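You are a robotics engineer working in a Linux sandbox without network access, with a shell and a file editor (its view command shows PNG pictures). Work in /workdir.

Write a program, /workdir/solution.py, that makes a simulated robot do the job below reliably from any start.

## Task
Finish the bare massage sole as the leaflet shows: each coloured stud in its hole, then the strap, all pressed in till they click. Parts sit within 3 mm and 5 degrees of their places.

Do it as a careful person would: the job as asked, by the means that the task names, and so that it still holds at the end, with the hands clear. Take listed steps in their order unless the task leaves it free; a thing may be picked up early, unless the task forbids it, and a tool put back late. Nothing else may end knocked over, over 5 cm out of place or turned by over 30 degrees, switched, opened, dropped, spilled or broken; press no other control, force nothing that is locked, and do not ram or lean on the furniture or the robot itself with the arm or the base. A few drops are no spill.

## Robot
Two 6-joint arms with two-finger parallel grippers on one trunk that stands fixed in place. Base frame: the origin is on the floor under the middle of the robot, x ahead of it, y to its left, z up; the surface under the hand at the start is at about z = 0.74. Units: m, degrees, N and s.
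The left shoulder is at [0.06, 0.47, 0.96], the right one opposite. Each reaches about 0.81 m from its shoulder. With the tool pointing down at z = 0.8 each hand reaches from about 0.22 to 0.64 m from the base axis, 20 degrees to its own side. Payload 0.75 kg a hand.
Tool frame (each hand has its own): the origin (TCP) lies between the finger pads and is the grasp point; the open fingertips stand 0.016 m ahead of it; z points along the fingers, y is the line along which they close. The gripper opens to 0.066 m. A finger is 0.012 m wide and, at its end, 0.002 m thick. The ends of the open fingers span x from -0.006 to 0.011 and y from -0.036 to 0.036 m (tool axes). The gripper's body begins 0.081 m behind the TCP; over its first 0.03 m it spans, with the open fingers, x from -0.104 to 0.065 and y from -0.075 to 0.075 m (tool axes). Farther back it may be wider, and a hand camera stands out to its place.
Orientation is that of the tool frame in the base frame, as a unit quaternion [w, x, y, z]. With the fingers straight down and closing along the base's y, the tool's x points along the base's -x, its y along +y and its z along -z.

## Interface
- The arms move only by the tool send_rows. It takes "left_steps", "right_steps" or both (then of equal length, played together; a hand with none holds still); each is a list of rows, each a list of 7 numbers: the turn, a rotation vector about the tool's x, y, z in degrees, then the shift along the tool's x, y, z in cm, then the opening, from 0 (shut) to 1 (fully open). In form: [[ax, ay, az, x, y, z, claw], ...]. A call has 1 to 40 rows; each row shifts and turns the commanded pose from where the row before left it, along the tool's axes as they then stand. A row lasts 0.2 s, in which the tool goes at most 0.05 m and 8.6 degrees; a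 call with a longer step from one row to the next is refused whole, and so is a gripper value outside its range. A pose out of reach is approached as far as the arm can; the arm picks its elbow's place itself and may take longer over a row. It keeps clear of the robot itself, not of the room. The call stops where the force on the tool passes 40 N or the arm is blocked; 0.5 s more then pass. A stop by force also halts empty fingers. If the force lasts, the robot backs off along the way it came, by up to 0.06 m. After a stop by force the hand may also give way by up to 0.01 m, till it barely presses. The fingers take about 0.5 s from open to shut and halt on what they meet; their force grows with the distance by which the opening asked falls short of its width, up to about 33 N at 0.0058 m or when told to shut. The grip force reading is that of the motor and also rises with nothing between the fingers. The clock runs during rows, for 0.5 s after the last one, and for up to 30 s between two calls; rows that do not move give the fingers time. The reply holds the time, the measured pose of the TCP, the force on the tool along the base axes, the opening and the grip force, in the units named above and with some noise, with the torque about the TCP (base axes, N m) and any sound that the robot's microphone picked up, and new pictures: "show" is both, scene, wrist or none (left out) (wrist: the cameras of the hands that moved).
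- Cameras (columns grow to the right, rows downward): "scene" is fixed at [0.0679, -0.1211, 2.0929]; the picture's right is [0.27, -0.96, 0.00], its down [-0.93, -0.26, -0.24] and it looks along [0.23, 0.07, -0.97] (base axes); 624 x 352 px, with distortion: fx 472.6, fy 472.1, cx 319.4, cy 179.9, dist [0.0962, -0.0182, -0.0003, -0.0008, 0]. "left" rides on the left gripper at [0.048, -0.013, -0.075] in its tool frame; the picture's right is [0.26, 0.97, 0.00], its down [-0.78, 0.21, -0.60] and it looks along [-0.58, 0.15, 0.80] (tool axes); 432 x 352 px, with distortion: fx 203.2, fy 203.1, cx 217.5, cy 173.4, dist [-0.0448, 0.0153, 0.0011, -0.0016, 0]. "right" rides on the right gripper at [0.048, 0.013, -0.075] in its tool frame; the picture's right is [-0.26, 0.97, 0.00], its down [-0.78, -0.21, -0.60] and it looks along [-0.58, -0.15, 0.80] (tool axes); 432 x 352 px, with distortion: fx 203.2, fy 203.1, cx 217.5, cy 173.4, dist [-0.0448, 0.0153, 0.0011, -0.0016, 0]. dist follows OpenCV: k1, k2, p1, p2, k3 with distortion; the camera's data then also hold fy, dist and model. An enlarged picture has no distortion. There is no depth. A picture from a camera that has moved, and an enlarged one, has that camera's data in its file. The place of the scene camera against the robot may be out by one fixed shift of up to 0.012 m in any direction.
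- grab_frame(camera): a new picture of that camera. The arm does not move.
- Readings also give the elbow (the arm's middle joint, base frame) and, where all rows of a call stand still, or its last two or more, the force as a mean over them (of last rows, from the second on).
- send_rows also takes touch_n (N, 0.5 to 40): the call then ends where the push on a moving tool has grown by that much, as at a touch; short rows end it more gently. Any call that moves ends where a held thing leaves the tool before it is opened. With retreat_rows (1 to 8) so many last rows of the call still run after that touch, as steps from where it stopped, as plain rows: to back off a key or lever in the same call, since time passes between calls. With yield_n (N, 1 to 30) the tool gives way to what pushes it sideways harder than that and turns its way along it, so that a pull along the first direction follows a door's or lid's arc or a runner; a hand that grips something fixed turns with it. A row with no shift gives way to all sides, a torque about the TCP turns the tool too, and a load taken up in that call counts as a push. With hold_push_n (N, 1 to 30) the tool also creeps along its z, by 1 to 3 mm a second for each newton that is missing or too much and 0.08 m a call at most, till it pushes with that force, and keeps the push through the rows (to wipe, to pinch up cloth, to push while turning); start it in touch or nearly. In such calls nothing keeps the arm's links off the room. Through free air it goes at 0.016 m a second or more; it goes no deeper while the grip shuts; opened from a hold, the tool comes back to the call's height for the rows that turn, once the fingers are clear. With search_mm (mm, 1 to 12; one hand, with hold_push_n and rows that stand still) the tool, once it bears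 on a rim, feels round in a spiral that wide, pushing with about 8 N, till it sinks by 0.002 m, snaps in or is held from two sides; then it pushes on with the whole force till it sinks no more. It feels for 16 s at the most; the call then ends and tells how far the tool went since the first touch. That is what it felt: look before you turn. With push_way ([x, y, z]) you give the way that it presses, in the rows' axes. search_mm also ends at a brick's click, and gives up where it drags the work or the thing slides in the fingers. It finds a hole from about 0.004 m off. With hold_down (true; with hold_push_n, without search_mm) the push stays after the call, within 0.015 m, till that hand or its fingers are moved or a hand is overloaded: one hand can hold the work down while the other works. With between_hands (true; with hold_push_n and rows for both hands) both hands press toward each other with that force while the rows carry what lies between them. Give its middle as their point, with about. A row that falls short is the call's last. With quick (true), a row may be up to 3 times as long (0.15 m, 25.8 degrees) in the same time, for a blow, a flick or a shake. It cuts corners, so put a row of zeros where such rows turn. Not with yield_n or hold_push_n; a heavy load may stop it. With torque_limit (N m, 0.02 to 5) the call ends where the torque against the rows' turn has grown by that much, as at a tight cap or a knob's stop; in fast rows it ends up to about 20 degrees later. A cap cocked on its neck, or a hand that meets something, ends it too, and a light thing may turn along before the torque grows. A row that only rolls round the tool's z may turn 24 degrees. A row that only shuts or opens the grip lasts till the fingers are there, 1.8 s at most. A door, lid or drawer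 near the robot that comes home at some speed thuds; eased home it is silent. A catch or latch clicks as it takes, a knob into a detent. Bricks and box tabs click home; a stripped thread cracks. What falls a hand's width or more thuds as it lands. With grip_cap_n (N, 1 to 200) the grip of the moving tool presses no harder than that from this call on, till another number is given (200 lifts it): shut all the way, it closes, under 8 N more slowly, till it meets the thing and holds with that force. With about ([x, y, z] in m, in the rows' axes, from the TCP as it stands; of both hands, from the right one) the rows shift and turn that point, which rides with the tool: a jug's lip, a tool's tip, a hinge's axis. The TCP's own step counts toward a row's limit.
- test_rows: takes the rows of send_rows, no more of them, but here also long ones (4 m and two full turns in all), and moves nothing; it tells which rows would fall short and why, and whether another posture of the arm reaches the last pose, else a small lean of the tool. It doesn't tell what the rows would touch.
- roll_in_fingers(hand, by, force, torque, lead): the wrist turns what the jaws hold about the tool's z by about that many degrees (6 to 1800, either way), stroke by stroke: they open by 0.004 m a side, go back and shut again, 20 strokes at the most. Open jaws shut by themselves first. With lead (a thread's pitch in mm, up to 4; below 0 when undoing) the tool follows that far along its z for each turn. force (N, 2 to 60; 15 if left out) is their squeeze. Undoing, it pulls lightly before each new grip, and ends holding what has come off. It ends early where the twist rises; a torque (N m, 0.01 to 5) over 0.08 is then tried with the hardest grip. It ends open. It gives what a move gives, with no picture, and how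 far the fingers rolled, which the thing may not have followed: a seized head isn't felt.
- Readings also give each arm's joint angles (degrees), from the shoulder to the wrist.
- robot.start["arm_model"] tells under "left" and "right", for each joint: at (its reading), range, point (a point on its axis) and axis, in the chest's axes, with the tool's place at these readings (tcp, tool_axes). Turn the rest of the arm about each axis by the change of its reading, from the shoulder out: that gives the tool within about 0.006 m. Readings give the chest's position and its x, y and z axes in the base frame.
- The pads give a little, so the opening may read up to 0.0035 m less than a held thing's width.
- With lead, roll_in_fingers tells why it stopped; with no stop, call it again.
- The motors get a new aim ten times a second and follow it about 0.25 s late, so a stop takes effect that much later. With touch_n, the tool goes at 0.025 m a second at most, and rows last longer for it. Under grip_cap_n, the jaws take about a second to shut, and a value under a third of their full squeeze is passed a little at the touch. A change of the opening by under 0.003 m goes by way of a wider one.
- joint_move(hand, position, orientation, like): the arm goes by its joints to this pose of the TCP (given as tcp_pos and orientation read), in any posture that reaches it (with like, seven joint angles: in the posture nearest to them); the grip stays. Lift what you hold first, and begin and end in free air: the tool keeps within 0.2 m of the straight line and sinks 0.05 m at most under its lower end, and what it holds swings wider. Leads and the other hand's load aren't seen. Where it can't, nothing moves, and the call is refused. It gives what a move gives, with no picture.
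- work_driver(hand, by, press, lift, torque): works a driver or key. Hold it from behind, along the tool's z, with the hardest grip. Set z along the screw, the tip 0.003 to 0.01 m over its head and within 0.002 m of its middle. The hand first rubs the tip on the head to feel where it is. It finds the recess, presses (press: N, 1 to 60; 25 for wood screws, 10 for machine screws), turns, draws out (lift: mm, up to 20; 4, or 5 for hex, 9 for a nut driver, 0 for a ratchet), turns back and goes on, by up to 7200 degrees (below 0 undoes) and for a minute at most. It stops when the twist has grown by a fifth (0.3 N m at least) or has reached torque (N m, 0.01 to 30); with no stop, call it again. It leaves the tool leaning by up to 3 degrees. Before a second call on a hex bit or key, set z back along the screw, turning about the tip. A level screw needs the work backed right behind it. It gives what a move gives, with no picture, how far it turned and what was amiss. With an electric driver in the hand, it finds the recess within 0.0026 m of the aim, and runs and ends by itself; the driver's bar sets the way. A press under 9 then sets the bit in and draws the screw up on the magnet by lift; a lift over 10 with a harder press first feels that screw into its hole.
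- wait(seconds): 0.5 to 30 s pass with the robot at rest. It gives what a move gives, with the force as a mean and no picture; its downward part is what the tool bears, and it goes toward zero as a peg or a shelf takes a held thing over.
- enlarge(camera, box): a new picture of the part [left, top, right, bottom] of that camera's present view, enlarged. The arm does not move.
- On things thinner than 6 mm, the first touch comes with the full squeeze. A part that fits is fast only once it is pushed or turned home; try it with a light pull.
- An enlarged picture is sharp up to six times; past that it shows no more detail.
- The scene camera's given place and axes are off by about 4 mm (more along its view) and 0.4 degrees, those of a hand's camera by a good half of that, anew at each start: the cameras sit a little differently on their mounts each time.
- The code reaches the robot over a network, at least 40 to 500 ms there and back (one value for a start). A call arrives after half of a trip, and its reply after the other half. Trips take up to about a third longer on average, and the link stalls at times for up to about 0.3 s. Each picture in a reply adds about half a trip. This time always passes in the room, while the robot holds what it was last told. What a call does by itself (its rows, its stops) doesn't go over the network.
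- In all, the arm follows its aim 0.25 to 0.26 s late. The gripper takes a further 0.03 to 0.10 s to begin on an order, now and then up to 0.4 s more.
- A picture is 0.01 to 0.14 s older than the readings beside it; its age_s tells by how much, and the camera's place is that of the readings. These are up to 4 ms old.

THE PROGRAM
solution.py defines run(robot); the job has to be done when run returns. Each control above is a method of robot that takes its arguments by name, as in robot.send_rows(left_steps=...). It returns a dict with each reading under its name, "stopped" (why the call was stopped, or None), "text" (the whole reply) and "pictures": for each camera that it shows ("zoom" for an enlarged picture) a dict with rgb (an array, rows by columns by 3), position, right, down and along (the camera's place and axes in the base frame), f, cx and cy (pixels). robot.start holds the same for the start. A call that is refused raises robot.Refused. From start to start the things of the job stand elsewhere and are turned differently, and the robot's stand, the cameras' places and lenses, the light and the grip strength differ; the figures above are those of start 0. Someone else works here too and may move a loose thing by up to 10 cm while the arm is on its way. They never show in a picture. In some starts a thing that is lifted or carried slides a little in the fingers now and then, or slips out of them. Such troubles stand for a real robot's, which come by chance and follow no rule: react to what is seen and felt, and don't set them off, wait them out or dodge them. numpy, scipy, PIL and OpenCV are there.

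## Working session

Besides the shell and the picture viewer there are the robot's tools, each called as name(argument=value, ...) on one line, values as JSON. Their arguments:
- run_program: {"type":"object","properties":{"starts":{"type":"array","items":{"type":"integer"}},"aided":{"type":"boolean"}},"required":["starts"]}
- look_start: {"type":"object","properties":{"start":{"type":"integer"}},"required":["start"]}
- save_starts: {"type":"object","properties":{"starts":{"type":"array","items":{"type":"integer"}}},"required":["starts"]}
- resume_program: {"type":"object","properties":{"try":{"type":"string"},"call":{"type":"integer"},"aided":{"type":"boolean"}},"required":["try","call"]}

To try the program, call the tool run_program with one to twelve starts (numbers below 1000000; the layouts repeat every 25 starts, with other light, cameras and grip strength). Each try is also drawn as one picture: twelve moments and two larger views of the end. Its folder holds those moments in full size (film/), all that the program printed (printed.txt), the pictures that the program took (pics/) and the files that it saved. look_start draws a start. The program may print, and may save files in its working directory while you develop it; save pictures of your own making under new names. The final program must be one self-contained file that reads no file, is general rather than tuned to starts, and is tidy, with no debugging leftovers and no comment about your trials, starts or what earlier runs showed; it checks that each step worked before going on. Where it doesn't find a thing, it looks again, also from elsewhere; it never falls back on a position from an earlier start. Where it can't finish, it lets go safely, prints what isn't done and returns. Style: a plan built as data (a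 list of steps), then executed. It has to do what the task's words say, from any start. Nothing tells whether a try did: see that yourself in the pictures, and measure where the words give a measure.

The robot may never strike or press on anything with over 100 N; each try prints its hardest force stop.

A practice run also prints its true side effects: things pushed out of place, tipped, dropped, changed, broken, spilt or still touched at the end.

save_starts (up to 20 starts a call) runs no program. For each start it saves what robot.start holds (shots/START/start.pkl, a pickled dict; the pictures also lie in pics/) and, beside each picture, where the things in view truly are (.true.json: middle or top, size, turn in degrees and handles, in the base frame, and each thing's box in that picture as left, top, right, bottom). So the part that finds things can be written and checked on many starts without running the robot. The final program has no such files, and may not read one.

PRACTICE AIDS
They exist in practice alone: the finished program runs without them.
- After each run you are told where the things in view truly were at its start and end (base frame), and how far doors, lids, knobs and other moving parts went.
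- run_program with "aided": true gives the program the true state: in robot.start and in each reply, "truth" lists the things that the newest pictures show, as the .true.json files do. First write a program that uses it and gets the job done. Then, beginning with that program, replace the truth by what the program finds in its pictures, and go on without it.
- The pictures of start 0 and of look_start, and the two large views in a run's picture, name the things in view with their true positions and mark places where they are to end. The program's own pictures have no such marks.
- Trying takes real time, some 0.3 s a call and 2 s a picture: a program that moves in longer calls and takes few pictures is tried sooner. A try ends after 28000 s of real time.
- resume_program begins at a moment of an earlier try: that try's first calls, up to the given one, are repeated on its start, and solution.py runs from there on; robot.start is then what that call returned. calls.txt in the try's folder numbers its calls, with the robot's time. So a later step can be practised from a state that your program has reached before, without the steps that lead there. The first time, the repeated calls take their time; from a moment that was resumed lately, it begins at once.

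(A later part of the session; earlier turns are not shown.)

```bash
cd /workdir && cat src/p2_view.py src/p3_holes.py src/p4_things.py
```

```text
# ---------------------------------------------------------------- pictures

# Ranges of hue, saturation and lightness.
COLOURS = {
    "red": ((-25, 11), (0.38, 1), (0.15, 9)),
    "yellow": ((37.5, 62), (0.5, 1), (0.18, 9)),
    "green": ((100, 158), (0.17, 1), (0.15, 9)),
    "white": ((10, 85), (0.055, 0.24), (0.85, 9)),
    "bright": ((-60, 300), (0, 0.22), (1.22, 9)),
    "pale": ((-60, 300), (0, 0.3), (0.4, 9)),
    "strap": ((3, 26), (0.17, 0.68), (0.08, 0.88)),
    "wood": ((22, 40), (0.27, 0.66), (0.75, 9)),
    "teal": ((162, 205), (0.35, 1), (0.15, 9)),
    "table": ((-60, 300), (0, 0.14), (0.72, 1.22)),
}


class View:
    """An undistorted picture with the corrected pose of the camera that took it."""

    fingers = ()

    def __init__(self, picture, camera):
        self.camera = camera
        self.focal = np.array([picture["f"], picture.get("fy", picture["f"])])
        self.middle = np.array([picture["cx"], picture["cy"]])
        self.rgb = np.asarray(picture["rgb"], np.float32)
        if "dist" in picture:
            matrix = np.vstack([np.column_stack([np.diag(self.focal), self.middle]), UP])
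            self.rgb = cv2.undistort(self.rgb, matrix, np.array(picture["dist"], float))
        self.size = np.array(self.rgb.shape[1::-1])
        u, _, v = np.linalg.svd(np.column_stack([picture[k] for k in ("right", "down", "along")]))
        self.told = np.array(picture["position"]), u @ v
        self.update()

    def update(self):
        self.origin, self.axes = self.camera.correct_camera(*self.told)

    def project(self, points):
        local = (points - self.origin) @ self.axes
        return local[..., :2] / np.maximum(local[..., 2:], MM) * self.focal + self.middle

    def rays(self, pixels):
        return at_height((pixels - self.middle) / self.focal, 1.0) @ self.axes.T

    def on_level(self, pixels, z):
        rays = self.rays(pixels)
        return self.origin + rays * (z - self.origin[2]) / np.minimum(rays[..., 2:], -1e-3)

    def margin(self, pixels):
        return np.minimum(pixels, self.size - 1 - pixels).min(-1)

    def scale(self, point):
        """Pixels to a millimetre at that point."""
        return self.focal[0] * MM / max((point - self.origin) @ self.axes[:, 2], 0.02)

    def silhouette(self, parts):
        mask = np.zeros(self.size[::-1], np.uint8)
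        for part in parts:
            cv2.fillConvexPoly(mask, cv2.convexHull(np.int32(np.round(self.project(part)))), 1)
        return mask

    def colours(self):
        """Where each colour shows, judged against the grey of the table."""
        balanced = cv2.GaussianBlur(self.rgb, (0, 0), 1.0) / np.float32(self.camera.table_colour)
        hue, strength, light = cv2.split(cv2.cvtColor(balanced, cv2.COLOR_RGB2HSV))
        hue = (hue + 60) % 360 - 60
        return {name: (hue >= h0) & (hue <= h1) & (strength >= s0) & (strength <= s1) & (light > l0) & (light < l1)
                for name, ((h0, h1), (s0, s1), (l0, l1)) in COLOURS.items()}


def sample(image, pixels):
    return cv2.remap(image, np.float32(pixels), None, cv2.INTER_LINEAR, borderMode=cv2.BORDER_REPLICATE)


# The part of the table that is mapped, in cells of 1 mm: rows along x, columns along y.
MAP_CORNER, MAP_SHAPE = np.array([0.18, -0.52]), (640, 960)


def map_points(z, step=1):
    return at_height(np.moveaxis(np.indices(MAP_SHAPE)[:, ::step, ::step], 0, -1) * MM + MAP_CORNER, z)


def cells(points):
    index = np.clip(np.round((points[..., :2] - MAP_CORNER) / MM).astype(int), 0, np.array(MAP_SHAPE) - 1)
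    return index[..., 0], index[..., 1]


def disc(diameter):
    return cv2.getStructuringElement(cv2.MORPH_ELLIPSE, (int(diameter) | 1,) * 2)


def morph(mask, operation, diameter):
    return cv2.morphologyEx(np.uint8(mask), operation, disc(diameter)) > 0


def patches(mask, least_area):
    """The connected patches of a mask as arrays of pixels, largest first."""
    labels, _ = ndimage.label(mask)
    found = [np.argwhere(labels[box] == number)[:, ::-1] + (box[1].start, box[0].start)
             for number, box in enumerate(ndimage.find_objects(labels), 1)]
    return sorted((pixels for pixels in found if len(pixels) >= least_area), key=len, reverse=True)


def colour_patches(top, colour, ignored=False):
    """The patches of a colour in an overhead view that are no smaller than a stud and no longer than three."""
    radius = head_radius(colour) / MM
    mask = ndimage.binary_fill_holes(morph(top.colours[colour], cv2.MORPH_CLOSE, 3)) > ignored
    return [pixels for pixels in patches(morph(mask, cv2.MORPH_OPEN, 7), 0.8 * radius ** 2)
            if max(cv2.minAreaRect(np.float32(pixels))[1]) < 7 * radius]


def hull_mask(pixels):
    return cv2.fillConvexPoly(np.zeros(MAP_SHAPE, np.uint8), cv2.convexHull(np.int32(pixels)), 1) > 0


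class Overhead(View):
    """Pictures from one standpoint redrawn as seen straight down, a pixel to each map cell at height z."""

    def __init__(self, views, z):
        points, total, weight = map_points(z), 0, 0
        for view in views:
            pixels = view.project(points)
            share = np.float32(np.clip(view.margin(pixels), 0, 10))[..., None]
            total, weight = total + share * sample(view.rgb, pixels), weight + share
        self.rgb, self.covered = total / np.maximum(weight, 1e-3), weight[..., 0] > 0
        self.camera = views[0].camera
        self.origin, self.axes = views[0].origin, np.array([[0, 1, 0], [1, 0, 0], [0, 0, -1.0]])
        self.focal = np.full(2, (self.origin[2] - z) / MM)
        self.middle = (self.origin[:2] - MAP_CORNER)[::-1] / MM
        self.size = np.array(MAP_SHAPE[::-1])


class SceneCamera:
    def __init__(self, robot):
        self.robot, self.errors, self.table_colour = robot, np.zeros(6), np.full(3, 90.0)
        self.whole = View(robot.start["pictures"]["scene"], self)

    def correct_camera(self, position, axes):
        return position + self.errors[:3], turn(self.errors[3:]) @ axes

    def tiles(self):
        """Overlapping enlargements that cover the mapped area."""
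        points = map_points(TABLE, 10)[4:-4, 3:-3].reshape(-1, 3)
        pixels = self.whole.project(points)
        pixels = pixels[self.whole.margin(pixels) > 0]
        size = np.round(self.whole.size * min(0.5, MM * self.whole.focal[0] / norm(points.mean(0) - self.whole.origin)))
        low, high = pixels.min(0), pixels.max(0) - size
        counts = np.ceil(np.maximum(high - low, 0) / (size - 12)).astype(int) + 1
        views = []
        for corner in itertools.product(*map(np.linspace, low, high, counts)):
            corner = np.clip(np.round(corner), 0, self.whole.size - size)
            if (abs(pixels - corner - size / 2) < size / 2 - 6).all(1).any():
                box = [int(v) for v in (*corner, *(corner + size))]
                views.append(View(self.robot.enlarge(camera="scene", box=box)["pictures"]["zoom"], self))
        return views


# ---------------------------------------------------------------- holes and calibration

def find_holes(views, z):
    """Middles of the small dark round spots on an even ground, taken to lie at height z."""
    top = Overhead(views, z)
    grey = cv2.GaussianBlur(top.rgb.mean(2), (0, 0), 0.7)
    rim = np.uint8(abs(norm(np.moveaxis(np.indices((17, 17)) - 8, 0, -1)) - 7.2) < 0.6)
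    core, darkest, lightest = cv2.dilate(grey, disc(3)), cv2.erode(grey, rim), cv2.dilate(grey, rim)
    spots = (core < 0.75 * darkest) & (darkest > 0.62 * lightest)
    offsets = np.moveaxis(np.indices((15, 15)) - 7.0, 0, -1)
    inner, outer = norm(offsets) < 6.5, abs(norm(offsets) - 7.5) < 0.8
    found = []
    for middle in cv2.connectedComponentsWithStats(np.uint8(spots))[3][1:]:
        for _ in range(2):
            patch = sample(grey, middle + offsets)
            ground = np.median(patch[outer])
            depth = (ground - patch) / max(ground - np.median(patch[norm(offsets) < 2.5]), 1e-3)
            weight = np.clip(depth - 0.25, 1e-6, 0.4) * inner
            middle = middle + np.tensordot(weight, offsets) / weight.sum()
        point = top.on_level(middle, z)
        steep = unit(top.origin - point)[2] > 0.3
        if steep and 16 < weight.sum() / 0.4 < 95 and all(norm(point - other) > 6 * MM for other in found):
            found.append(point)
    return np.array(found).reshape(-1, 3)


def find_marks(views, mark, z):
    """Where holes, or the heads of studs of one colour, show on a surface at height z."""
    if mark == "hole":
        return find_holes(views, z)
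    top = Overhead(views, z + 7 * MM)
    return [top.on_level(pixels.mean(0), z + 7 * MM) for pixels in colour_patches(top, mark)]


class Plate:
    """A flat thing that is known by its pattern of holes and of what is fitted in them: the sole or the rack."""

    def __init__(self, pattern, outline, top):
        self.pattern, self.outline, self.top = pattern, outline, top
        self.place = None
        self.marks = np.full(len(pattern), "hole", object)

    def points(self, local, place=None):
        x, y, yaw = self.place if place is None else place
        return at_height(local, 0.0) @ about(2, yaw).T + (x, y, self.top)

    def frame(self):
        return self.points(np.zeros(2)), about(2, self.place[2])

    def holes(self, place=None):
        return self.points(self.pattern, place)

    def open_holes(self, place=None):
        return self.holes(place)[self.marks == "hole"]

    def body(self):
        rim = self.points(self.outline)
        return np.vstack([rim, at_height(rim, TABLE)])

    def depth_inside(self, point):
        rim = np.float32(self.points(self.outline)[:, :2] / MM)
        return cv2.pointPolygonTest(rim, tuple(point[:2] / MM), True) * MM

    def search(self, views):
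        """Set the place at which most of the marks meet those in the views; tells if enough of them do."""
        pairs = [(number, *point[:2]) for mark in set(self.marks) for point in find_marks(views, mark, self.top)
                 for number in np.flatnonzero(self.marks == mark)]
        if not pairs:
            return False
        numbers, found, best = np.array(pairs)[:, 0].astype(int), np.array(pairs)[:, 1:], (-1, None, None)
        for yaw in sorted(np.arange(-180, 180, 1.5) * DEG, key=abs):
            shifts = found - self.holes((0, 0, yaw))[numbers, :2]
            votes = cKDTree(shifts).query_ball_point(shifts, 3.5 * MM, return_length=True)
            if self.place is not None:
                votes = votes + 0.5 * (norm(shifts - self.place[:2]) < 0.01)
            if votes.max() > best[0]:
                best = votes.max(), np.r_[shifts[votes.argmax()], yaw], norm(shifts - shifts[votes.argmax()]) < 6 * MM
        log('    search', best[0], 'of', len(self.marks))  #D
        if best[0] < 7:
            return False
        noise = np.where(self.marks[numbers] == "hole", 0.5 * MM, 2 * MM)[:, None]
        self.place = least_squares(lambda place: ((self.holes(place)[numbers, :2] - found) / noise)[best[2]].ravel(),
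                                   best[1], loss="soft_l1").x
        return True

    def correct(self, view, target, least, doubt):
        """Correct the place by the holes in a view, above all by those near the target, if so many show."""
        found = find_holes([view], self.top)[:, :2]

        def expected(place):
            return self.open_holes(place)[:, :2]

        doubt = doubt * np.array([1, 1, 0.5 * DEG / MM])
        numbers, matches = pair_up(expected(self.place), slopes(expected, self.place), np.diag(doubt ** 2),
                                   found, 0.7 * MM)
        log('    plate', len(numbers), 'of', len(found), 'least', least)  #D
        if len(numbers) < least:
            return False
        noise = 0.2 * MM + 0.01 * norm(found[matches] - target[:2])[:, None]
        before = self.holes()  #D
        self.place = least_squares(lambda place: np.r_[((expected(place)[numbers] - found[matches]) / noise).ravel(),
                                                       (place - self.place) / doubt], self.place, loss="soft_l1").x
        log('    shifted', (self.holes() - before)[norm(before - target).argmin(), :2] / MM, 'res', norm(expected(self.place)[numbers] - found[matches]) / MM)  #D
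        return True


def slopes(function, x, step=1e-5):
    return np.stack([(function(x + d) - function(x - d)) / (2 * step) for d in np.eye(len(x)) * step], -1)


def pair_up(expected, jacobian, covariance, found, noise):
    """The largest set of (expected, found) pairs that one change of the unknowns explains."""
    def misfits(change, spread):
        gaps = found - (expected + jacobian @ change)[:, None]
        sure = np.linalg.inv(jacobian @ spread @ jacobian.transpose(0, 2, 1) + noise ** 2 * np.eye(2))
        return gaps, sure, np.einsum("nmi,nij,nmj->nm", gaps, sure, gaps)

    best = 0, []
    for i, j in np.argwhere(misfits(np.zeros(len(covariance)), covariance)[2] < 12):
        change, spread, pairs, score = np.zeros(len(covariance)), covariance, [], 0
        gaps, sure, misfit = misfits(change, spread)
        while misfit[i, j] < 12 and not (not pairs and (i, j) in best[1]):
            pairs.append((i, j))
            score += 12 - misfit[i, j]
            gain = spread @ jacobian[i].T @ sure[i]
            change, spread = change + gain @ gaps[i, j], spread - gain @ jacobian[i] @ spread
            gaps, sure, misfit = misfits(change, spread)
            rows, columns = zip(*pairs)
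            misfit[rows, :] = misfit[:, columns] = np.inf
            i, j = np.unravel_index(np.argmin(misfit - np.log(np.linalg.det(sure))[:, None] + 99 * (misfit > 12)), misfit.shape)
        if score > best[0]:
            best = score, pairs
    return np.array(best[1], int).reshape(-1, 2).T


ARM_DOUBT = np.r_[np.array([0.6, 0.8, 0.8, 2.5, 2.5, 2.5]) * DEG, np.array([5, 5, 4, 2, 2, 2]) * MM, [0.3 * DEG] * 2]
SCENE_DOUBT = np.r_[[10 * MM] * 3, [0.5 * DEG] * 3]
PLATE_DOUBT = np.array([20 * MM, 20 * MM, 2 * DEG])


class Calibration:
    """Makes arms and scene camera agree on where the holes of the sole and the rack are."""

    def __init__(self, plates):
        self.plates, self.sightings = plates, []

    def holes(self):
        return np.vstack([plate.holes() for plate in self.plates])

    def adjust(self, unknowns):
        """Fit (owner, attribute, expected value, doubt) entries to all sightings; gives their covariance."""
        prior, doubt = (np.concatenate([u[k] for u in unknowns]) for k in (2, 3))

        def misfit(x):
            for (owner, name, _, size), part in zip(unknowns, np.split(x, np.cumsum([len(u[3]) for u in unknowns]))):
                setattr(owner, name, part)
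            holes, parts = self.holes(), [(x - prior) / doubt]
            for view, numbers, pixels in self.sightings:
                view.update()
                gaps = (view.project(holes[numbers]) - pixels).ravel() / 0.5
                parts.append(gaps / (1 + gaps ** 2 / 4) ** 0.25)
            return np.concatenate(parts)

        fit = least_squares(misfit, np.concatenate([getattr(*u[:2]) for u in unknowns]), x_scale=doubt, max_nfev=8)
        misfit(fit.x)
        return np.linalg.inv(fit.jac.T @ fit.jac)

    def add(self, view, covariance):
        camera, holes, errors = view.camera, self.holes(), view.camera.errors
        found = view.project(find_holes([view], TABLE + 0.02))
        near = np.flatnonzero(view.margin(view.project(holes)) > -30)

        def expected(x):
            camera.errors = x
            view.update()
            return view.project(holes[near])

        if len(found) and len(near):
            jacobian = slopes(expected, errors)
            numbers, matches = pair_up(expected(errors), jacobian, covariance, found, 1.0)
            if len(numbers) >= 5:
                self.sightings.append((view, near[numbers], found[matches]))
                return True
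        return False

    def add_arm(self, arm, views):
        covariance, good = np.diag(ARM_DOUBT ** 2), 0
        for view in views:
            if self.add(view, covariance):
                covariance = 2 * self.adjust([(arm, "errors", np.zeros(14), ARM_DOUBT)]) + np.diag(ARM_DOUBT ** 2) / 50
                good += 1
        return good

    def finish(self, arms, scene, tiles):
        for tile in tiles:
            self.add(tile, np.diag(SCENE_DOUBT ** 2) / 4)
        self.adjust([(arm, "errors", np.zeros(14), ARM_DOUBT) for arm in arms]
                    + [(scene, "errors", np.zeros(6), SCENE_DOUBT)]
                    + [(plate, "place", plate.place, PLATE_DOUBT) for plate in self.plates])
        for tile in tiles:
            tile.update()


# ---------------------------------------------------------------- studs and strap

PEG_TIP, HEAD_FOOT, HEAD_TOP = 14.5 * MM, 4.5 * MM, 9.5 * MM  # from a stud's origin, the middle of its head's side
STRAP_PEG, STRAP_TOP, STRAP_WIDTH = 8 * MM, 65 * MM, 44 * MM  # the strap's origin lies between its pegs' tips


def head_radius(kind):
    return (12.45 if kind == "white" else 8.9) * MM


def lathe(profile, count=32):
    angles = np.arange(count) * 2 * np.pi / count
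    return np.vstack([at_height(np.column_stack([np.cos(angles), np.sin(angles)]) * r, z) for r, z in profile]) * MM


def arch(angle, out=0.0):
    """A point of the strap's band, or so many mm outside its middle layer."""
    return np.array([0, (42.5 + out) * np.cos(angle), 13.5 + (50 + out) * np.sin(angle)]) * MM


@functools.cache
def shape(kind):
    """The convex parts of a stud or of the strap."""
    if kind != "strap":
        r = head_radius(kind) / MM
        return [lathe([(2.3, -14.5), (3.7, -13), (3.7, -4.5)]),
                lathe([(r - 0.4, -4.5), (r, -4.1), (r, 4.5), (0.866 * r, 7), (0.5 * r, 8.83), (0, 9.5)])]
    angles = np.linspace(0, np.pi, 17)
    band = [np.array([arch(angle, out) + (side * STRAP_WIDTH / 2, 0, 0)
                      for angle in pair for out in (-1.5, 1.5) for side in (-1, 1)])
            for pair in zip(angles, angles[1:])]
    feet = [np.array(list(itertools.product((-22, 22), (y - 5, y + 5), (8, 15)))) * MM for y in (-42.5, 42.5)]
    return band + feet + [lathe([(1.8, 0), (3, 1.3), (3, 8)], 12) + at_height(peg, 0) for peg in STRAP_PEGS]


class Thing:
    def __init__(self, kind, position, axes=np.eye(3)):
        self.kind, self.position, self.axes = kind, position, axes

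    def parts(self):
        return [part @ self.axes.T + self.position for part in shape(self.kind)]

    def middle(self):
        return self.position + self.axes[:, 2] * (STRAP_TOP / 2 if self.kind == "strap" else -2 * MM)

    def radius(self):
        return 0.06 if self.kind == "strap" else 0.015

    def tilt(self):
        return np.arccos(np.clip(self.axes[2, 2], -1, 1))

    def lowest(self):
        return min(part[:, 2].min() for part in self.parts())

    def changed(self, shift, rotation=(0, 0, 0)):
        return Thing(self.kind, self.position + shift, turn(rotation) @ self.axes)

    def seen_from(self, position, axes):
        return Thing(self.kind, (self.position - position) @ axes, axes.T @ self.axes)

    def carried_by(self, position, axes):
        return Thing(self.kind, position + axes @ self.position, axes @ self.axes)


def guess_strap(top, pixels, floor):
    """The upright strap whose silhouette best covers these pixels of an overhead view, and how well."""
    best, middle = (0, None), pixels.mean(0)
    for yaw in np.arange(-90, 90, 5) * DEG:
        strap = Thing("strap", at_height(top.on_level(middle, floor + 0.04), floor), about(2, yaw))
        moments = cv2.moments(top.silhouette(strap.parts()))
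        if moments["m00"]:
            gap = middle - np.array([moments["m10"], moments["m01"]]) / moments["m00"]
            strap = strap.changed(at_height(gap[::-1] * MM, 0))
            shared = float(top.silhouette(strap.parts())[pixels[:, 1], pixels[:, 0]].sum())
            best = max(best, (shared / (moments["m00"] + len(pixels) - shared), strap), key=lambda b: b[0])
    return best
```

```bash
cd /workdir && cat src/p5_fit.py src/p6_bench.py src/p7_plan.py
```

```text
# ---------------------------------------------------------------- fitting a part to pictures

DIRECTIONS = 16


class Evidence:
    """How much each spot of a view looks like the part's outline, for each way that the outline may face."""

    def __init__(self, view, thing, relief=None):
        self.view, self.relief, self.scale = view, relief, view.scale(thing.middle())
        self.fingers = morph(view.silhouette(view.fingers), cv2.MORPH_DILATE, 1.6 * self.scale)
        blur = max(1.0, 0.2 * self.scale)
        image = cv2.GaussianBlur(view.rgb / np.float32(view.camera.table_colour), (0, 0), blur)
        gain = np.float32(2 * blur) / (cv2.GaussianBlur(image, (0, 0), 6 * blur) + 0.2)
        down, right = (slope * gain for slope in np.gradient(image, axis=(0, 1)))
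        own, likely = (cv2.GaussianBlur(np.float32(view.colours[name]), (0, 0), 2 * blur)
                       for name in (thing.kind, "pale" if thing.kind == "white" else thing.kind))
        maps = []
        for angle in np.arange(DIRECTIONS) * 2 * np.pi / DIRECTIONS:
            c, s = float(np.cos(angle)), float(np.sin(angle))
            step = np.maximum(norm(right * c + down * s) - 1.3 * norm(down * c - right * s) - 0.01, 0)
            offset = np.int32(np.round(np.array([s, c]) * 4 * blur))
            inside, outside = np.roll(likely, offset, (0, 1)), np.roll(own, -offset, (0, 1))
            maps.append(step / (step + 0.06) * (0.25 + 0.75 * inside) * (1 - 0.6 * outside))
        self.maps = np.array(maps)

    def widened(self):
        return np.array([(cv2.dilate(m, disc(1.2 * self.scale)) + cv2.dilate(m, disc(2.6 * self.scale))) / 2
                         for m in self.maps])

    def read(self, maps, pixels, normals):
        way = np.int32(np.round(heading(normals) * DIRECTIONS / (2 * np.pi))) % DIRECTIONS
        x, y = np.moveaxis(np.clip(np.int32(np.round(pixels)), 0, self.view.size - 1), -1, 0)
        return maps[way, y, x] * (self.view.margin(pixels) > 3)

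    def outline(self, thing):
        """Points of the thing along the unhidden part of its outline, with their pixels and outward normals."""
        parts, points, normals = thing.parts(), [], []
        for part in parts:
            order = cv2.convexHull(np.float32(self.view.project(part)), returnPoints=False)[:, 0]
            corners = part[np.r_[order, order[0]]]
            sides = np.diff(self.view.project(corners), axis=0)
            run = np.r_[0, np.cumsum(norm(sides))]
            stops = np.arange(0.5, min(run[-1] / self.scale, 300)) * self.scale
            points.append(np.column_stack([np.interp(stops, run, values) for values in corners.T]))
            normals.append(unit(sides[np.searchsorted(run, stops) - 1, ::-1] * (1, -1)))
        points, normals = np.vstack(points), np.vstack(normals)
        pixels = self.view.project(points)
        free = np.broadcast_to(~self.fingers & (self.view.silhouette(parts) == 0), self.maps.shape)
        keep = self.read(free, pixels + 2.5 * normals, normals)
        if self.relief:
            keep &= ~self.relief.hides(points, self.view.origin)
        return points[keep], pixels[keep], normals[keep]

    def gaps(self, thing, reach):
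        """For each outline point: the way to the best edge nearby, how the pose changes it, and the edge's weight."""
        points, pixels, normals = self.outline(thing)
        offsets = np.linspace(-1, 1, 31)[:, None]
        profiles = self.read(self.maps, pixels + offsets[..., None] * reach * self.scale * normals, normals)
        profiles = profiles * (1 - 0.35 * offsets ** 2)
        peak = abs(offsets - offsets[profiles.argmax(0), 0]) * reach < 0.4
        shares = np.maximum(profiles - 0.85 * profiles.max(0), 0) * peak + 1e-9
        gaps = (shares * offsets).sum(0) / shares.sum(0) * reach * self.scale
        local = (points - self.view.origin) @ self.view.axes
        outward = np.column_stack([normals, -(normals * local[:, :2]).sum(1) / local[:, 2]]) @ self.view.axes.T
        return (gaps * local[:, 2] / self.view.focal[0],
                np.hstack([outward, np.cross(points - thing.position, outward)]), profiles.max(0))


def refine(thing, evidence, doubt, frame=np.eye(3), reaches=(2, 1.5, 1, 0.7, 0.5)):
    """Move the thing onto the edges in the views; doubt limits its shift and its turn along the frame's axes."""
    basis, change, moved = np.kron(np.eye(2), frame) * doubt, np.zeros(6), thing
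    for reach in reaches:
        gaps, slope, strength = (np.concatenate(x) for x in zip(*(e.gaps(moved, reach) for e in evidence)))
        slope, step = slope @ basis, np.zeros(6)
        for tolerance in np.array([1, 0.5, 0.3]) * reach * MM:
            weighted = slope.T * strength ** 2 / (1 + ((gaps - slope @ step) / tolerance) ** 2) / (0.25 * MM) ** 2
            step = np.linalg.solve(weighted @ slope + np.eye(6), weighted @ gaps - change)
        change = change + step
        moved = thing.changed(*np.split(basis @ change, 2))
    return moved


def support(thing, evidence):
    """The strength of the edge at each point of the thing's outline in the views."""
    return np.concatenate([e.gaps(thing, 0.4)[2] for e in evidence])


def likeness(thing, evidence):
    strengths = support(thing, evidence)
    return strengths.sum() / (len(strengths) + 5)


def best_fit(guesses, shifts, evidence, doubt, frame=np.eye(3)):
    """Try each guess at each shift, refine the best few, and give the one that explains most edges."""
    ranked = []
    for guess in guesses:
        scores = np.zeros(len(shifts))
        for e in evidence:
            points, _, normals = e.outline(guess)
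            stride = 1 + len(points) // 90
            pixels = e.view.project(points[::stride] + shifts[:, None])
            scores += (e.read(e.widened, pixels, normals[::stride]) - 0.3).sum(1) * stride
        ranked.append((scores.max(), guess.changed(shifts[scores.argmax()])))
    ranked.sort(key=lambda entry: -entry[0])
    fits = [refine(guess, evidence, doubt, frame) for _, guess in ranked[:8]]
    return max(fits, key=lambda fit: (support(fit, evidence) - 0.25).sum())


def fit_in_fingers(thing, evidence, tool):
    """The pose of a held thing: much as it was, unless a slide between the pads explains the view far better."""
    kept = refine(thing, evidence, doubt_of((0.4, 0.4, 0.4), (0.7, 1.5, 0.7)), tool)
    guesses = [thing.changed(0, tool[:, 1] * angle * DEG) for angle in range(-40, 41, 5)]
    slid = best_fit(guesses, grid(8)[:, [0, 2, 1]] @ tool.T, evidence, doubt_of((1, 0.5, 1), (1, 3, 1)), tool)
    log('    kept/slid', f'{likeness(kept, evidence):.2f} {likeness(slid, evidence):.2f}', (slid.position - thing.position) @ tool / MM, turn_of(slid.axes @ thing.axes.T) @ tool / DEG)  #D
    return slid if likeness(kept, evidence) < 0.65 * likeness(slid, evidence) else kept


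def grid(reach, step=1.0):
    """Level shifts up to so many mm."""
    ticks = np.arange(-(reach // step), reach // step + 1) * step
    shifts = np.array(list(itertools.product(ticks, ticks, [0])))
    return shifts[norm(shifts) <= reach] * MM


def doubt_of(shift, rotation):
    return np.r_[np.broadcast_to(shift, 3) * MM, np.broadcast_to(rotation, 3) * DEG]


# ---------------------------------------------------------------- the bench

STAND_FRONT, STAND_TOP = 0.18, 0.835  # the plate that the robot stands on


def draw(heights, parts):
    for part in parts:
        hull = cv2.convexHull(np.int32(np.column_stack(cells(part)[::-1])))
        x, y, w, h = cv2.boundingRect(hull)
        patch = cv2.fillConvexPoly(np.zeros((h, w), np.float32), hull - np.int32([x, y]), float(part[:, 2].max()))
        heights[y:y + h, x:x + w] = np.maximum(heights[y:y + h, x:x + w], patch)


class Relief:
    """The height of whatever stands on each cell of the table."""

    def __init__(self, heights):
        self.heights = heights  #D
        self.grown = {gap: cv2.dilate(heights, disc(2 * gap + 1)) for gap in (0, 1, 3, 6, 12)}

    def hides(self, points, eye, beside=0):
        path = points + np.multiply.outer(np.geomspace(2, 120, 32) * MM, unit(eye - points))
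        return (self.grown[beside][cells(path)] > path[..., 2] + MM).any(0)

    def crowding(self, positions, axes, opening):
        """A cost for each pose of the hand that grows as it comes near to things."""
        cost = np.zeros(len(positions))
        fingers = np.vstack(finger_shapes(opening))
        for skin, tiers in ((fingers, ((1, -1, 8), (3, -1, 2), (6, -1, 0.5))),
                            (HAND_SKIN, ((1, 0, 30), (3, 3, 6), (6, 6, 1.5), (12, 10, 0.5)))):
            points = positions[:, None] + skin @ axes.transpose(0, 2, 1)
            index = cells(points)
            for beside, above, price in tiers:
                touching = (self.grown[beside][index] + above * MM > points[..., 2]).sum(1)
                cost += price * np.where(touching > 0, 1 + np.sqrt(touching) / 4, 0)
        return cost

    def headroom(self, positions, axes, skin, floor=TABLE):
        points = positions[:, None] + skin @ axes.transpose(0, 2, 1)
        return (points[..., 2] - np.maximum(self.grown[12][cells(points)], floor)).min(1)


class Bench:
    """What is known of the table: sole, rack, loose and fitted parts, and things to keep clear of."""

    def __init__(self):
        self.sole = Plate(SOLE_HOLES, SOLE_OUTLINE, TABLE + 24 * MM)
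        self.rack = Plate(RACK_HOLES, RACK_OUTLINE, TABLE + 14 * MM)
        self.loose, self.fitted = [], []
        self.clutter = np.full(MAP_SHAPE, TABLE, np.float32)
        self.foreign = np.zeros(MAP_SHAPE, bool)
        self.tabletop = np.zeros(MAP_SHAPE, bool)

    def seat(self, step):
        """The part of a step as it sits when pressed home."""
        kind, place = step
        rise = -STRAP_PEG if kind == "strap" else HEAD_FOOT
        return Thing(kind, self.sole.points(np.array(place) * MM) + rise * UP, about(2, self.sole.place[2]))

    def note_fitted(self, step):
        self.fitted.append(step)
        self.sole.marks[norm(SOLE_HOLES - np.array(step[1]) * MM) < MM] = step[0]

    def relief(self, without=None):
        heights = self.clutter.copy()
        draw(heights, [plate.body() for plate in (self.sole, self.rack) if plate.place is not None])
        for thing in self.loose + [self.seat(step) for step in self.fitted]:
            if thing is not without:
                draw(heights, thing.parts())
        heights[:1 + round((STAND_FRONT - MAP_CORNER[0]) / MM) + 6] = STAND_TOP + 0.015
        return Relief(heights)

    def learn_table_colour(self, views):
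        grid = np.moveaxis(np.mgrid[-135:136:5, -115:116:5], 0, -1)
        points = at_height(self.rack.points(grid[(abs(grid) > (108, 85)).any(2)] * MM), TABLE)
        colours = []
        for view in views:
            pixels = view.project(points)
            free = (view.margin(pixels) > 0) & (sample(view.silhouette(view.fingers), pixels[None])[0] == 0)
            colours.append(sample(view.rgb, pixels[None])[0][free])
        colours = np.vstack(colours)
        colours = colours[colours.min(1) > 0.72 * colours.max(1)]
        views[0].camera.table_colour = np.median(colours[colours.sum(1) > np.quantile(colours.sum(1), 0.25)], 0)

    def map_clutter(self, top):
        """Find the finished slipper, the leaflet and whatever else has nothing to do with the job."""
        def on_map(mask, height):
            return sample(np.uint8(mask), top.project(map_points(TABLE + height))) > 0

        def raise_to(mask, height):
            self.clutter = np.maximum(self.clutter, np.float32(TABLE + mask * height))

        colours = top.colours
        self.clutter = np.full(MAP_SHAPE, TABLE, np.float32)
        plates = morph(top.silhouette([self.sole.body(), self.rack.body()]), cv2.MORPH_DILATE, 7)
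        self.tabletop = hull_mask(np.vstack(patches(morph(on_map(colours["table"], 0), cv2.MORPH_OPEN, 9), 1500)))

        white = morph(colours["bright"], cv2.MORPH_OPEN, 5)
        leaflet = ~on_map(top.covered, 0) & (map_points(TABLE)[..., 0] > self.rack.place[0] + 0.2)
        for pixels in patches(morph(white, cv2.MORPH_CLOSE, 7), 1500):
            behind = top.on_level(pixels, TABLE)[:, 0].min() > self.rack.place[0] + 0.12
            if behind and np.ptp(pixels[:, 0]) > 100:
                leaflet |= np.maximum.accumulate(on_map(hull_mask(pixels), 0), 0)
            else:
                raise_to(on_map(hull_mask(pixels), 0.012), 0.016)
        raise_to(leaflet, 0.03 + 2.5 * MM * np.cumsum(leaflet, 0))

        for pixels in patches(morph(colours["teal"], cv2.MORPH_CLOSE, 5), 600):
            board = morph(hull_mask(pixels), cv2.MORPH_DILATE, 7)
            board = on_map(board, 0.025) & on_map(board, 0.07)
            raise_to(board, 0.076)
            raise_to(morph(board, cv2.MORPH_DILATE, 21), 0.022)

        self.foreign = leaflet
        warm = (colours["wood"] | colours["strap"]) & ~plates & ~leaflet
        for pixels in patches(morph(morph(warm, cv2.MORPH_CLOSE, 3), cv2.MORPH_OPEN, 7), 800):
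            area = hull_mask(pixels)
            wood = np.argwhere(morph(area & colours["wood"] & ~plates, cv2.MORPH_OPEN, 7))[:, ::-1]
            if len(wood) < 8000:
                raise_to(on_map(morph(area & colours["wood"], cv2.MORPH_OPEN, 7), 0.012), 0.014)
                continue
            slab = on_map(hull_mask(wood), 0.024)
            raise_to(slab, 0.025)
            raise_to(morph(slab, cv2.MORPH_ERODE, 25), 0.04)
            self.foreign = self.foreign | slab
            for band in patches(morph(area & colours["strap"], cv2.MORPH_OPEN, 7), 2000)[:1]:
                draw(self.clutter, guess_strap(top, band, self.sole.top - STRAP_PEG)[1].parts())

    def floor_under(self, top, pixel, height):
        """The level on which a thing stands whose middle, that high above its foot, shows at this pixel."""
        for plate in (self.sole, self.rack):
            if plate.depth_inside(top.on_level(pixel, plate.top + height)) > 6 * MM:
                return plate.top
        return TABLE

    def spot_parts(self, top):
        """Loose studs and the loose strap in an overhead view; all are taken to stand upright."""
        def stud_at(colour, pixels):
            floor = self.floor_under(top, pixels.mean(0), 0.0)
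            return Thing(colour, top.on_level(pixels.mean(0), max(floor + 8 * MM, TABLE + PEG_TIP)))

        found = []
        fitted = morph(top.silhouette([p for step in self.fitted for p in self.seat(step).parts()]), cv2.MORPH_DILATE, 7)
        for colour in ("white", "red", "green", "yellow"):
            for pixels in colour_patches(top, colour, fitted):
                single = max(top.silhouette(stud_at(colour, pixels).parts()).sum(), 1)
                along = pixels @ np.linalg.eigh(np.cov(pixels.T))[1][:, 1]
                shares = np.array_split(pixels[np.argsort(along)], int(np.clip(len(pixels) / single + 0.5, 1, 3)))
                found += [stud_at(colour, share) for share in shares]
        for pixels in patches(morph(top.colours["strap"] & ~fitted, cv2.MORPH_OPEN, 5), 1200):
            overlap, strap = guess_strap(top, pixels, self.floor_under(top, pixels.mean(0), 0.04))
            if overlap > 0.55:
                found.append(strap)
        return [thing for thing in found if self.tabletop[cells(thing.position)]
                and not self.foreign[cells(thing.position)] and self.clutter[cells(thing.position)] < TABLE + 0.05]


# ---------------------------------------------------------------- choosing grips and routes

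FINGERTIP = np.array([3.1, 0, 15.7]) * MM  # the middle of the fingers' ends
TIP_HALF_WIDTH = 5.3 * MM
REGRIP_COST, HOPELESS = 5.0, 90.0


class Grips:
    """Ways to hold a part: the hand's pose in the part's frame, the width held, and how ill it suits pushing."""

    def __init__(self, entries):
        self.positions, self.axes, self.widths, self.pushing = map(np.array, zip(*entries))


def stud_grips(kind):
    for lean in np.arange(-180, 180, 5) * DEG:
        axes = attitude(0.0, lean)
        if abs(lean) < 57 * DEG:
            # The fingers' ends stay above the head's underside, so that the stud can be pushed home.
            aside = 1.8 * MM * np.clip(lean / (30 * DEG), -1, 1)
            depth = HEAD_FOOT - 1.8 * MM - (TIP_HALF_WIDTH - abs(aside)) * abs(np.sin(lean))
            position = -depth * UP - axes @ (FINGERTIP + (aside, 0, 0))
        else:
            position = -axes @ (FINGERTIP - 4.5 * MM * UP)
        yield position, axes, 2 * head_radius(kind), ((lean / DEG - 20) / 25) ** 2 + (lean / DEG / 33) ** 6


def strap_grips():
    for angle, lean in itertools.product(np.arange(30, 151, 20) * DEG, np.arange(-60, 61, 7.5) * DEG):
        axes = attitude(np.pi / 2, lean)
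        yield (arch(angle) - axes @ (FINGERTIP - 9 * MM * UP), axes, STRAP_WIDTH,
               20 * abs(np.cos(angle)) + (lean / DEG / 25) ** 4)
    for angle, dip, way, side in itertools.product(np.array([15, 28, 40]) * DEG, np.array([34, 41, 48]) * DEG,
                                                   (-1, 1), (-1, 1)):
        # One finger inside and one outside a leg of the band, coming in over its edge.
        down = unit(arch(angle - DEG) - arch(angle + DEG))
        along, closing = np.sin(dip) * down + (way * np.cos(dip), 0, 0), side * np.cross(down, (1, 0, 0))
        axes = np.column_stack([np.cross(closing, along), closing, along])
        yield arch(angle) + 5 * MM * down - (way * 13 * MM, 0, 0) - axes @ FINGERTIP, axes, 3 * MM, 40.0


@functools.cache
def grips_for(kind):
    return Grips(strap_grips() if kind == "strap" else stud_grips(kind))


def fingertip_presses():
    """Poses in which the lowest part of the shut fingers' ends bears on a point."""
    for lean in np.arange(-20, 46, 5) * DEG:
        axes, aside = attitude(0.0, lean), (TIP_HALF_WIDTH - MM) * np.clip(lean / (15 * DEG), -1, 1)
        yield -axes @ (FINGERTIP + (aside, 0, 0)), axes, 0.0, (lean / DEG / 20) ** 2


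def opening_for(width):
    return width + (9 if 0.01 < width < 0.03 else 14) * MM


class Handling:
    """For a part in one pose: the best pose of the hand for each arm and grip, and what it costs."""

    def __init__(self, thing, grips, arms, relief):
        count = 2 if thing.kind == "strap" else 36
        frames = thing.axes @ about(2, np.arange(count) * 2 * np.pi / count)
        axes = frames @ grips.axes[:, None]
        positions = thing.position + np.einsum("sij,gj->gsi", frames, grips.positions)
        costs = np.array([arm.strain(positions, axes) for arm in arms])
        costs += np.minimum(grips.pushing, 1)[:, None] / 2 + 6 * axes[..., 2, 1] ** 2
        costs += np.where(axes[..., 2, 2] < -0.45, 0, np.inf)
        for width in np.unique(grips.widths):
            chosen = np.isfinite(costs).any(0) & (grips.widths == width)[:, None]
            costs[:, chosen] += relief.crowding(positions[chosen], axes[chosen], opening_for(width))
        best = np.arange(len(positions)), costs.argmin(2)
        self.costs, self.positions, self.axes = costs.min(2), positions[best], axes[best]


def resting(kind, point, tilt, yaw):
    """The part lying on the surface at that point."""
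    thing = Thing(kind, point, about(2, yaw) @ about(1, tilt))
    return thing.changed((point[2] - thing.lowest()) * UP)


def stopovers(kind, rack, relief):
    """Poses on the free parts of the rack in which a part can be left to be gripped anew."""
    if kind == "strap":
        things = [resting(kind, point, 0.0, yaw) for yaw in np.arange(0, 180, 15) * DEG
                  for point in rack.points(np.array(list(itertools.product((-35, 0, 35), (-12, 12)))) * MM)]
        things = [strap for strap in things if cKDTree(rack.holes()).query(
            strap.position + at_height(STRAP_PEGS, 0) @ strap.axes.T)[0].min() > 9 * MM]
    else:
        things = [Thing(kind, hole + HEAD_FOOT * UP) for hole in rack.holes()]
        things += [resting(kind, point, tilt * DEG, yaw) for yaw in np.arange(0, 360, 30) * DEG
                   for tilt in ((47, 90) if kind == "white" else (90,))
                   for point in rack.points(np.array([(-46, 23), (-46, -23), (0, -23)]) * MM)]
    return [thing for thing in things if relief.grown[6][cells(np.vstack(thing.parts()))].max() < rack.top + MM]


class Route:
    """The cheapest way to bring a part to its seat, by way of the rack if one grip will not do."""

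    def __init__(self, thing, seat, arms, bench):
        self.relief, grips = bench.relief(without=thing), grips_for(thing.kind)
        start, end = (Handling(pose, grips, arms, self.relief) for pose in (thing, seat))
        end.costs += grips.pushing
        stations = [end]
        if (start.costs + end.costs).min() > start.costs.min() + end.costs.min() + REGRIP_COST - 1:
            stations += [Handling(pose, grips, arms, self.relief)
                         for pose in stopovers(thing.kind, bench.rack, self.relief)
                         if pose.tilt() < 0.1 or thing.tilt() > 0.1]
        costs = np.array([station.costs for station in stations])
        remaining = np.r_[0, np.full(len(stations) - 1, np.inf)]
        for _ in range(4):
            onward = (costs + remaining[:, None, None]).min(0)
            remaining[1:] = (costs[1:] + onward).min((1, 2), initial=np.inf) + REGRIP_COST
        best = np.unravel_index((start.costs + onward).argmin(), onward.shape)
        self.cost, self.arm, self.width = (start.costs + onward)[best], arms[best[0]], grips.widths[best[1]]
        self.position, self.axes = start.positions[best], start.axes[best]
        station = stations[(costs[:, best[0], best[1]] + remaining).argmin()]
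        self.held = thing.seen_from(self.position, self.axes)
        self.goal, self.direct = self.held.carried_by(station.positions[best], station.axes[best]), station is end
```

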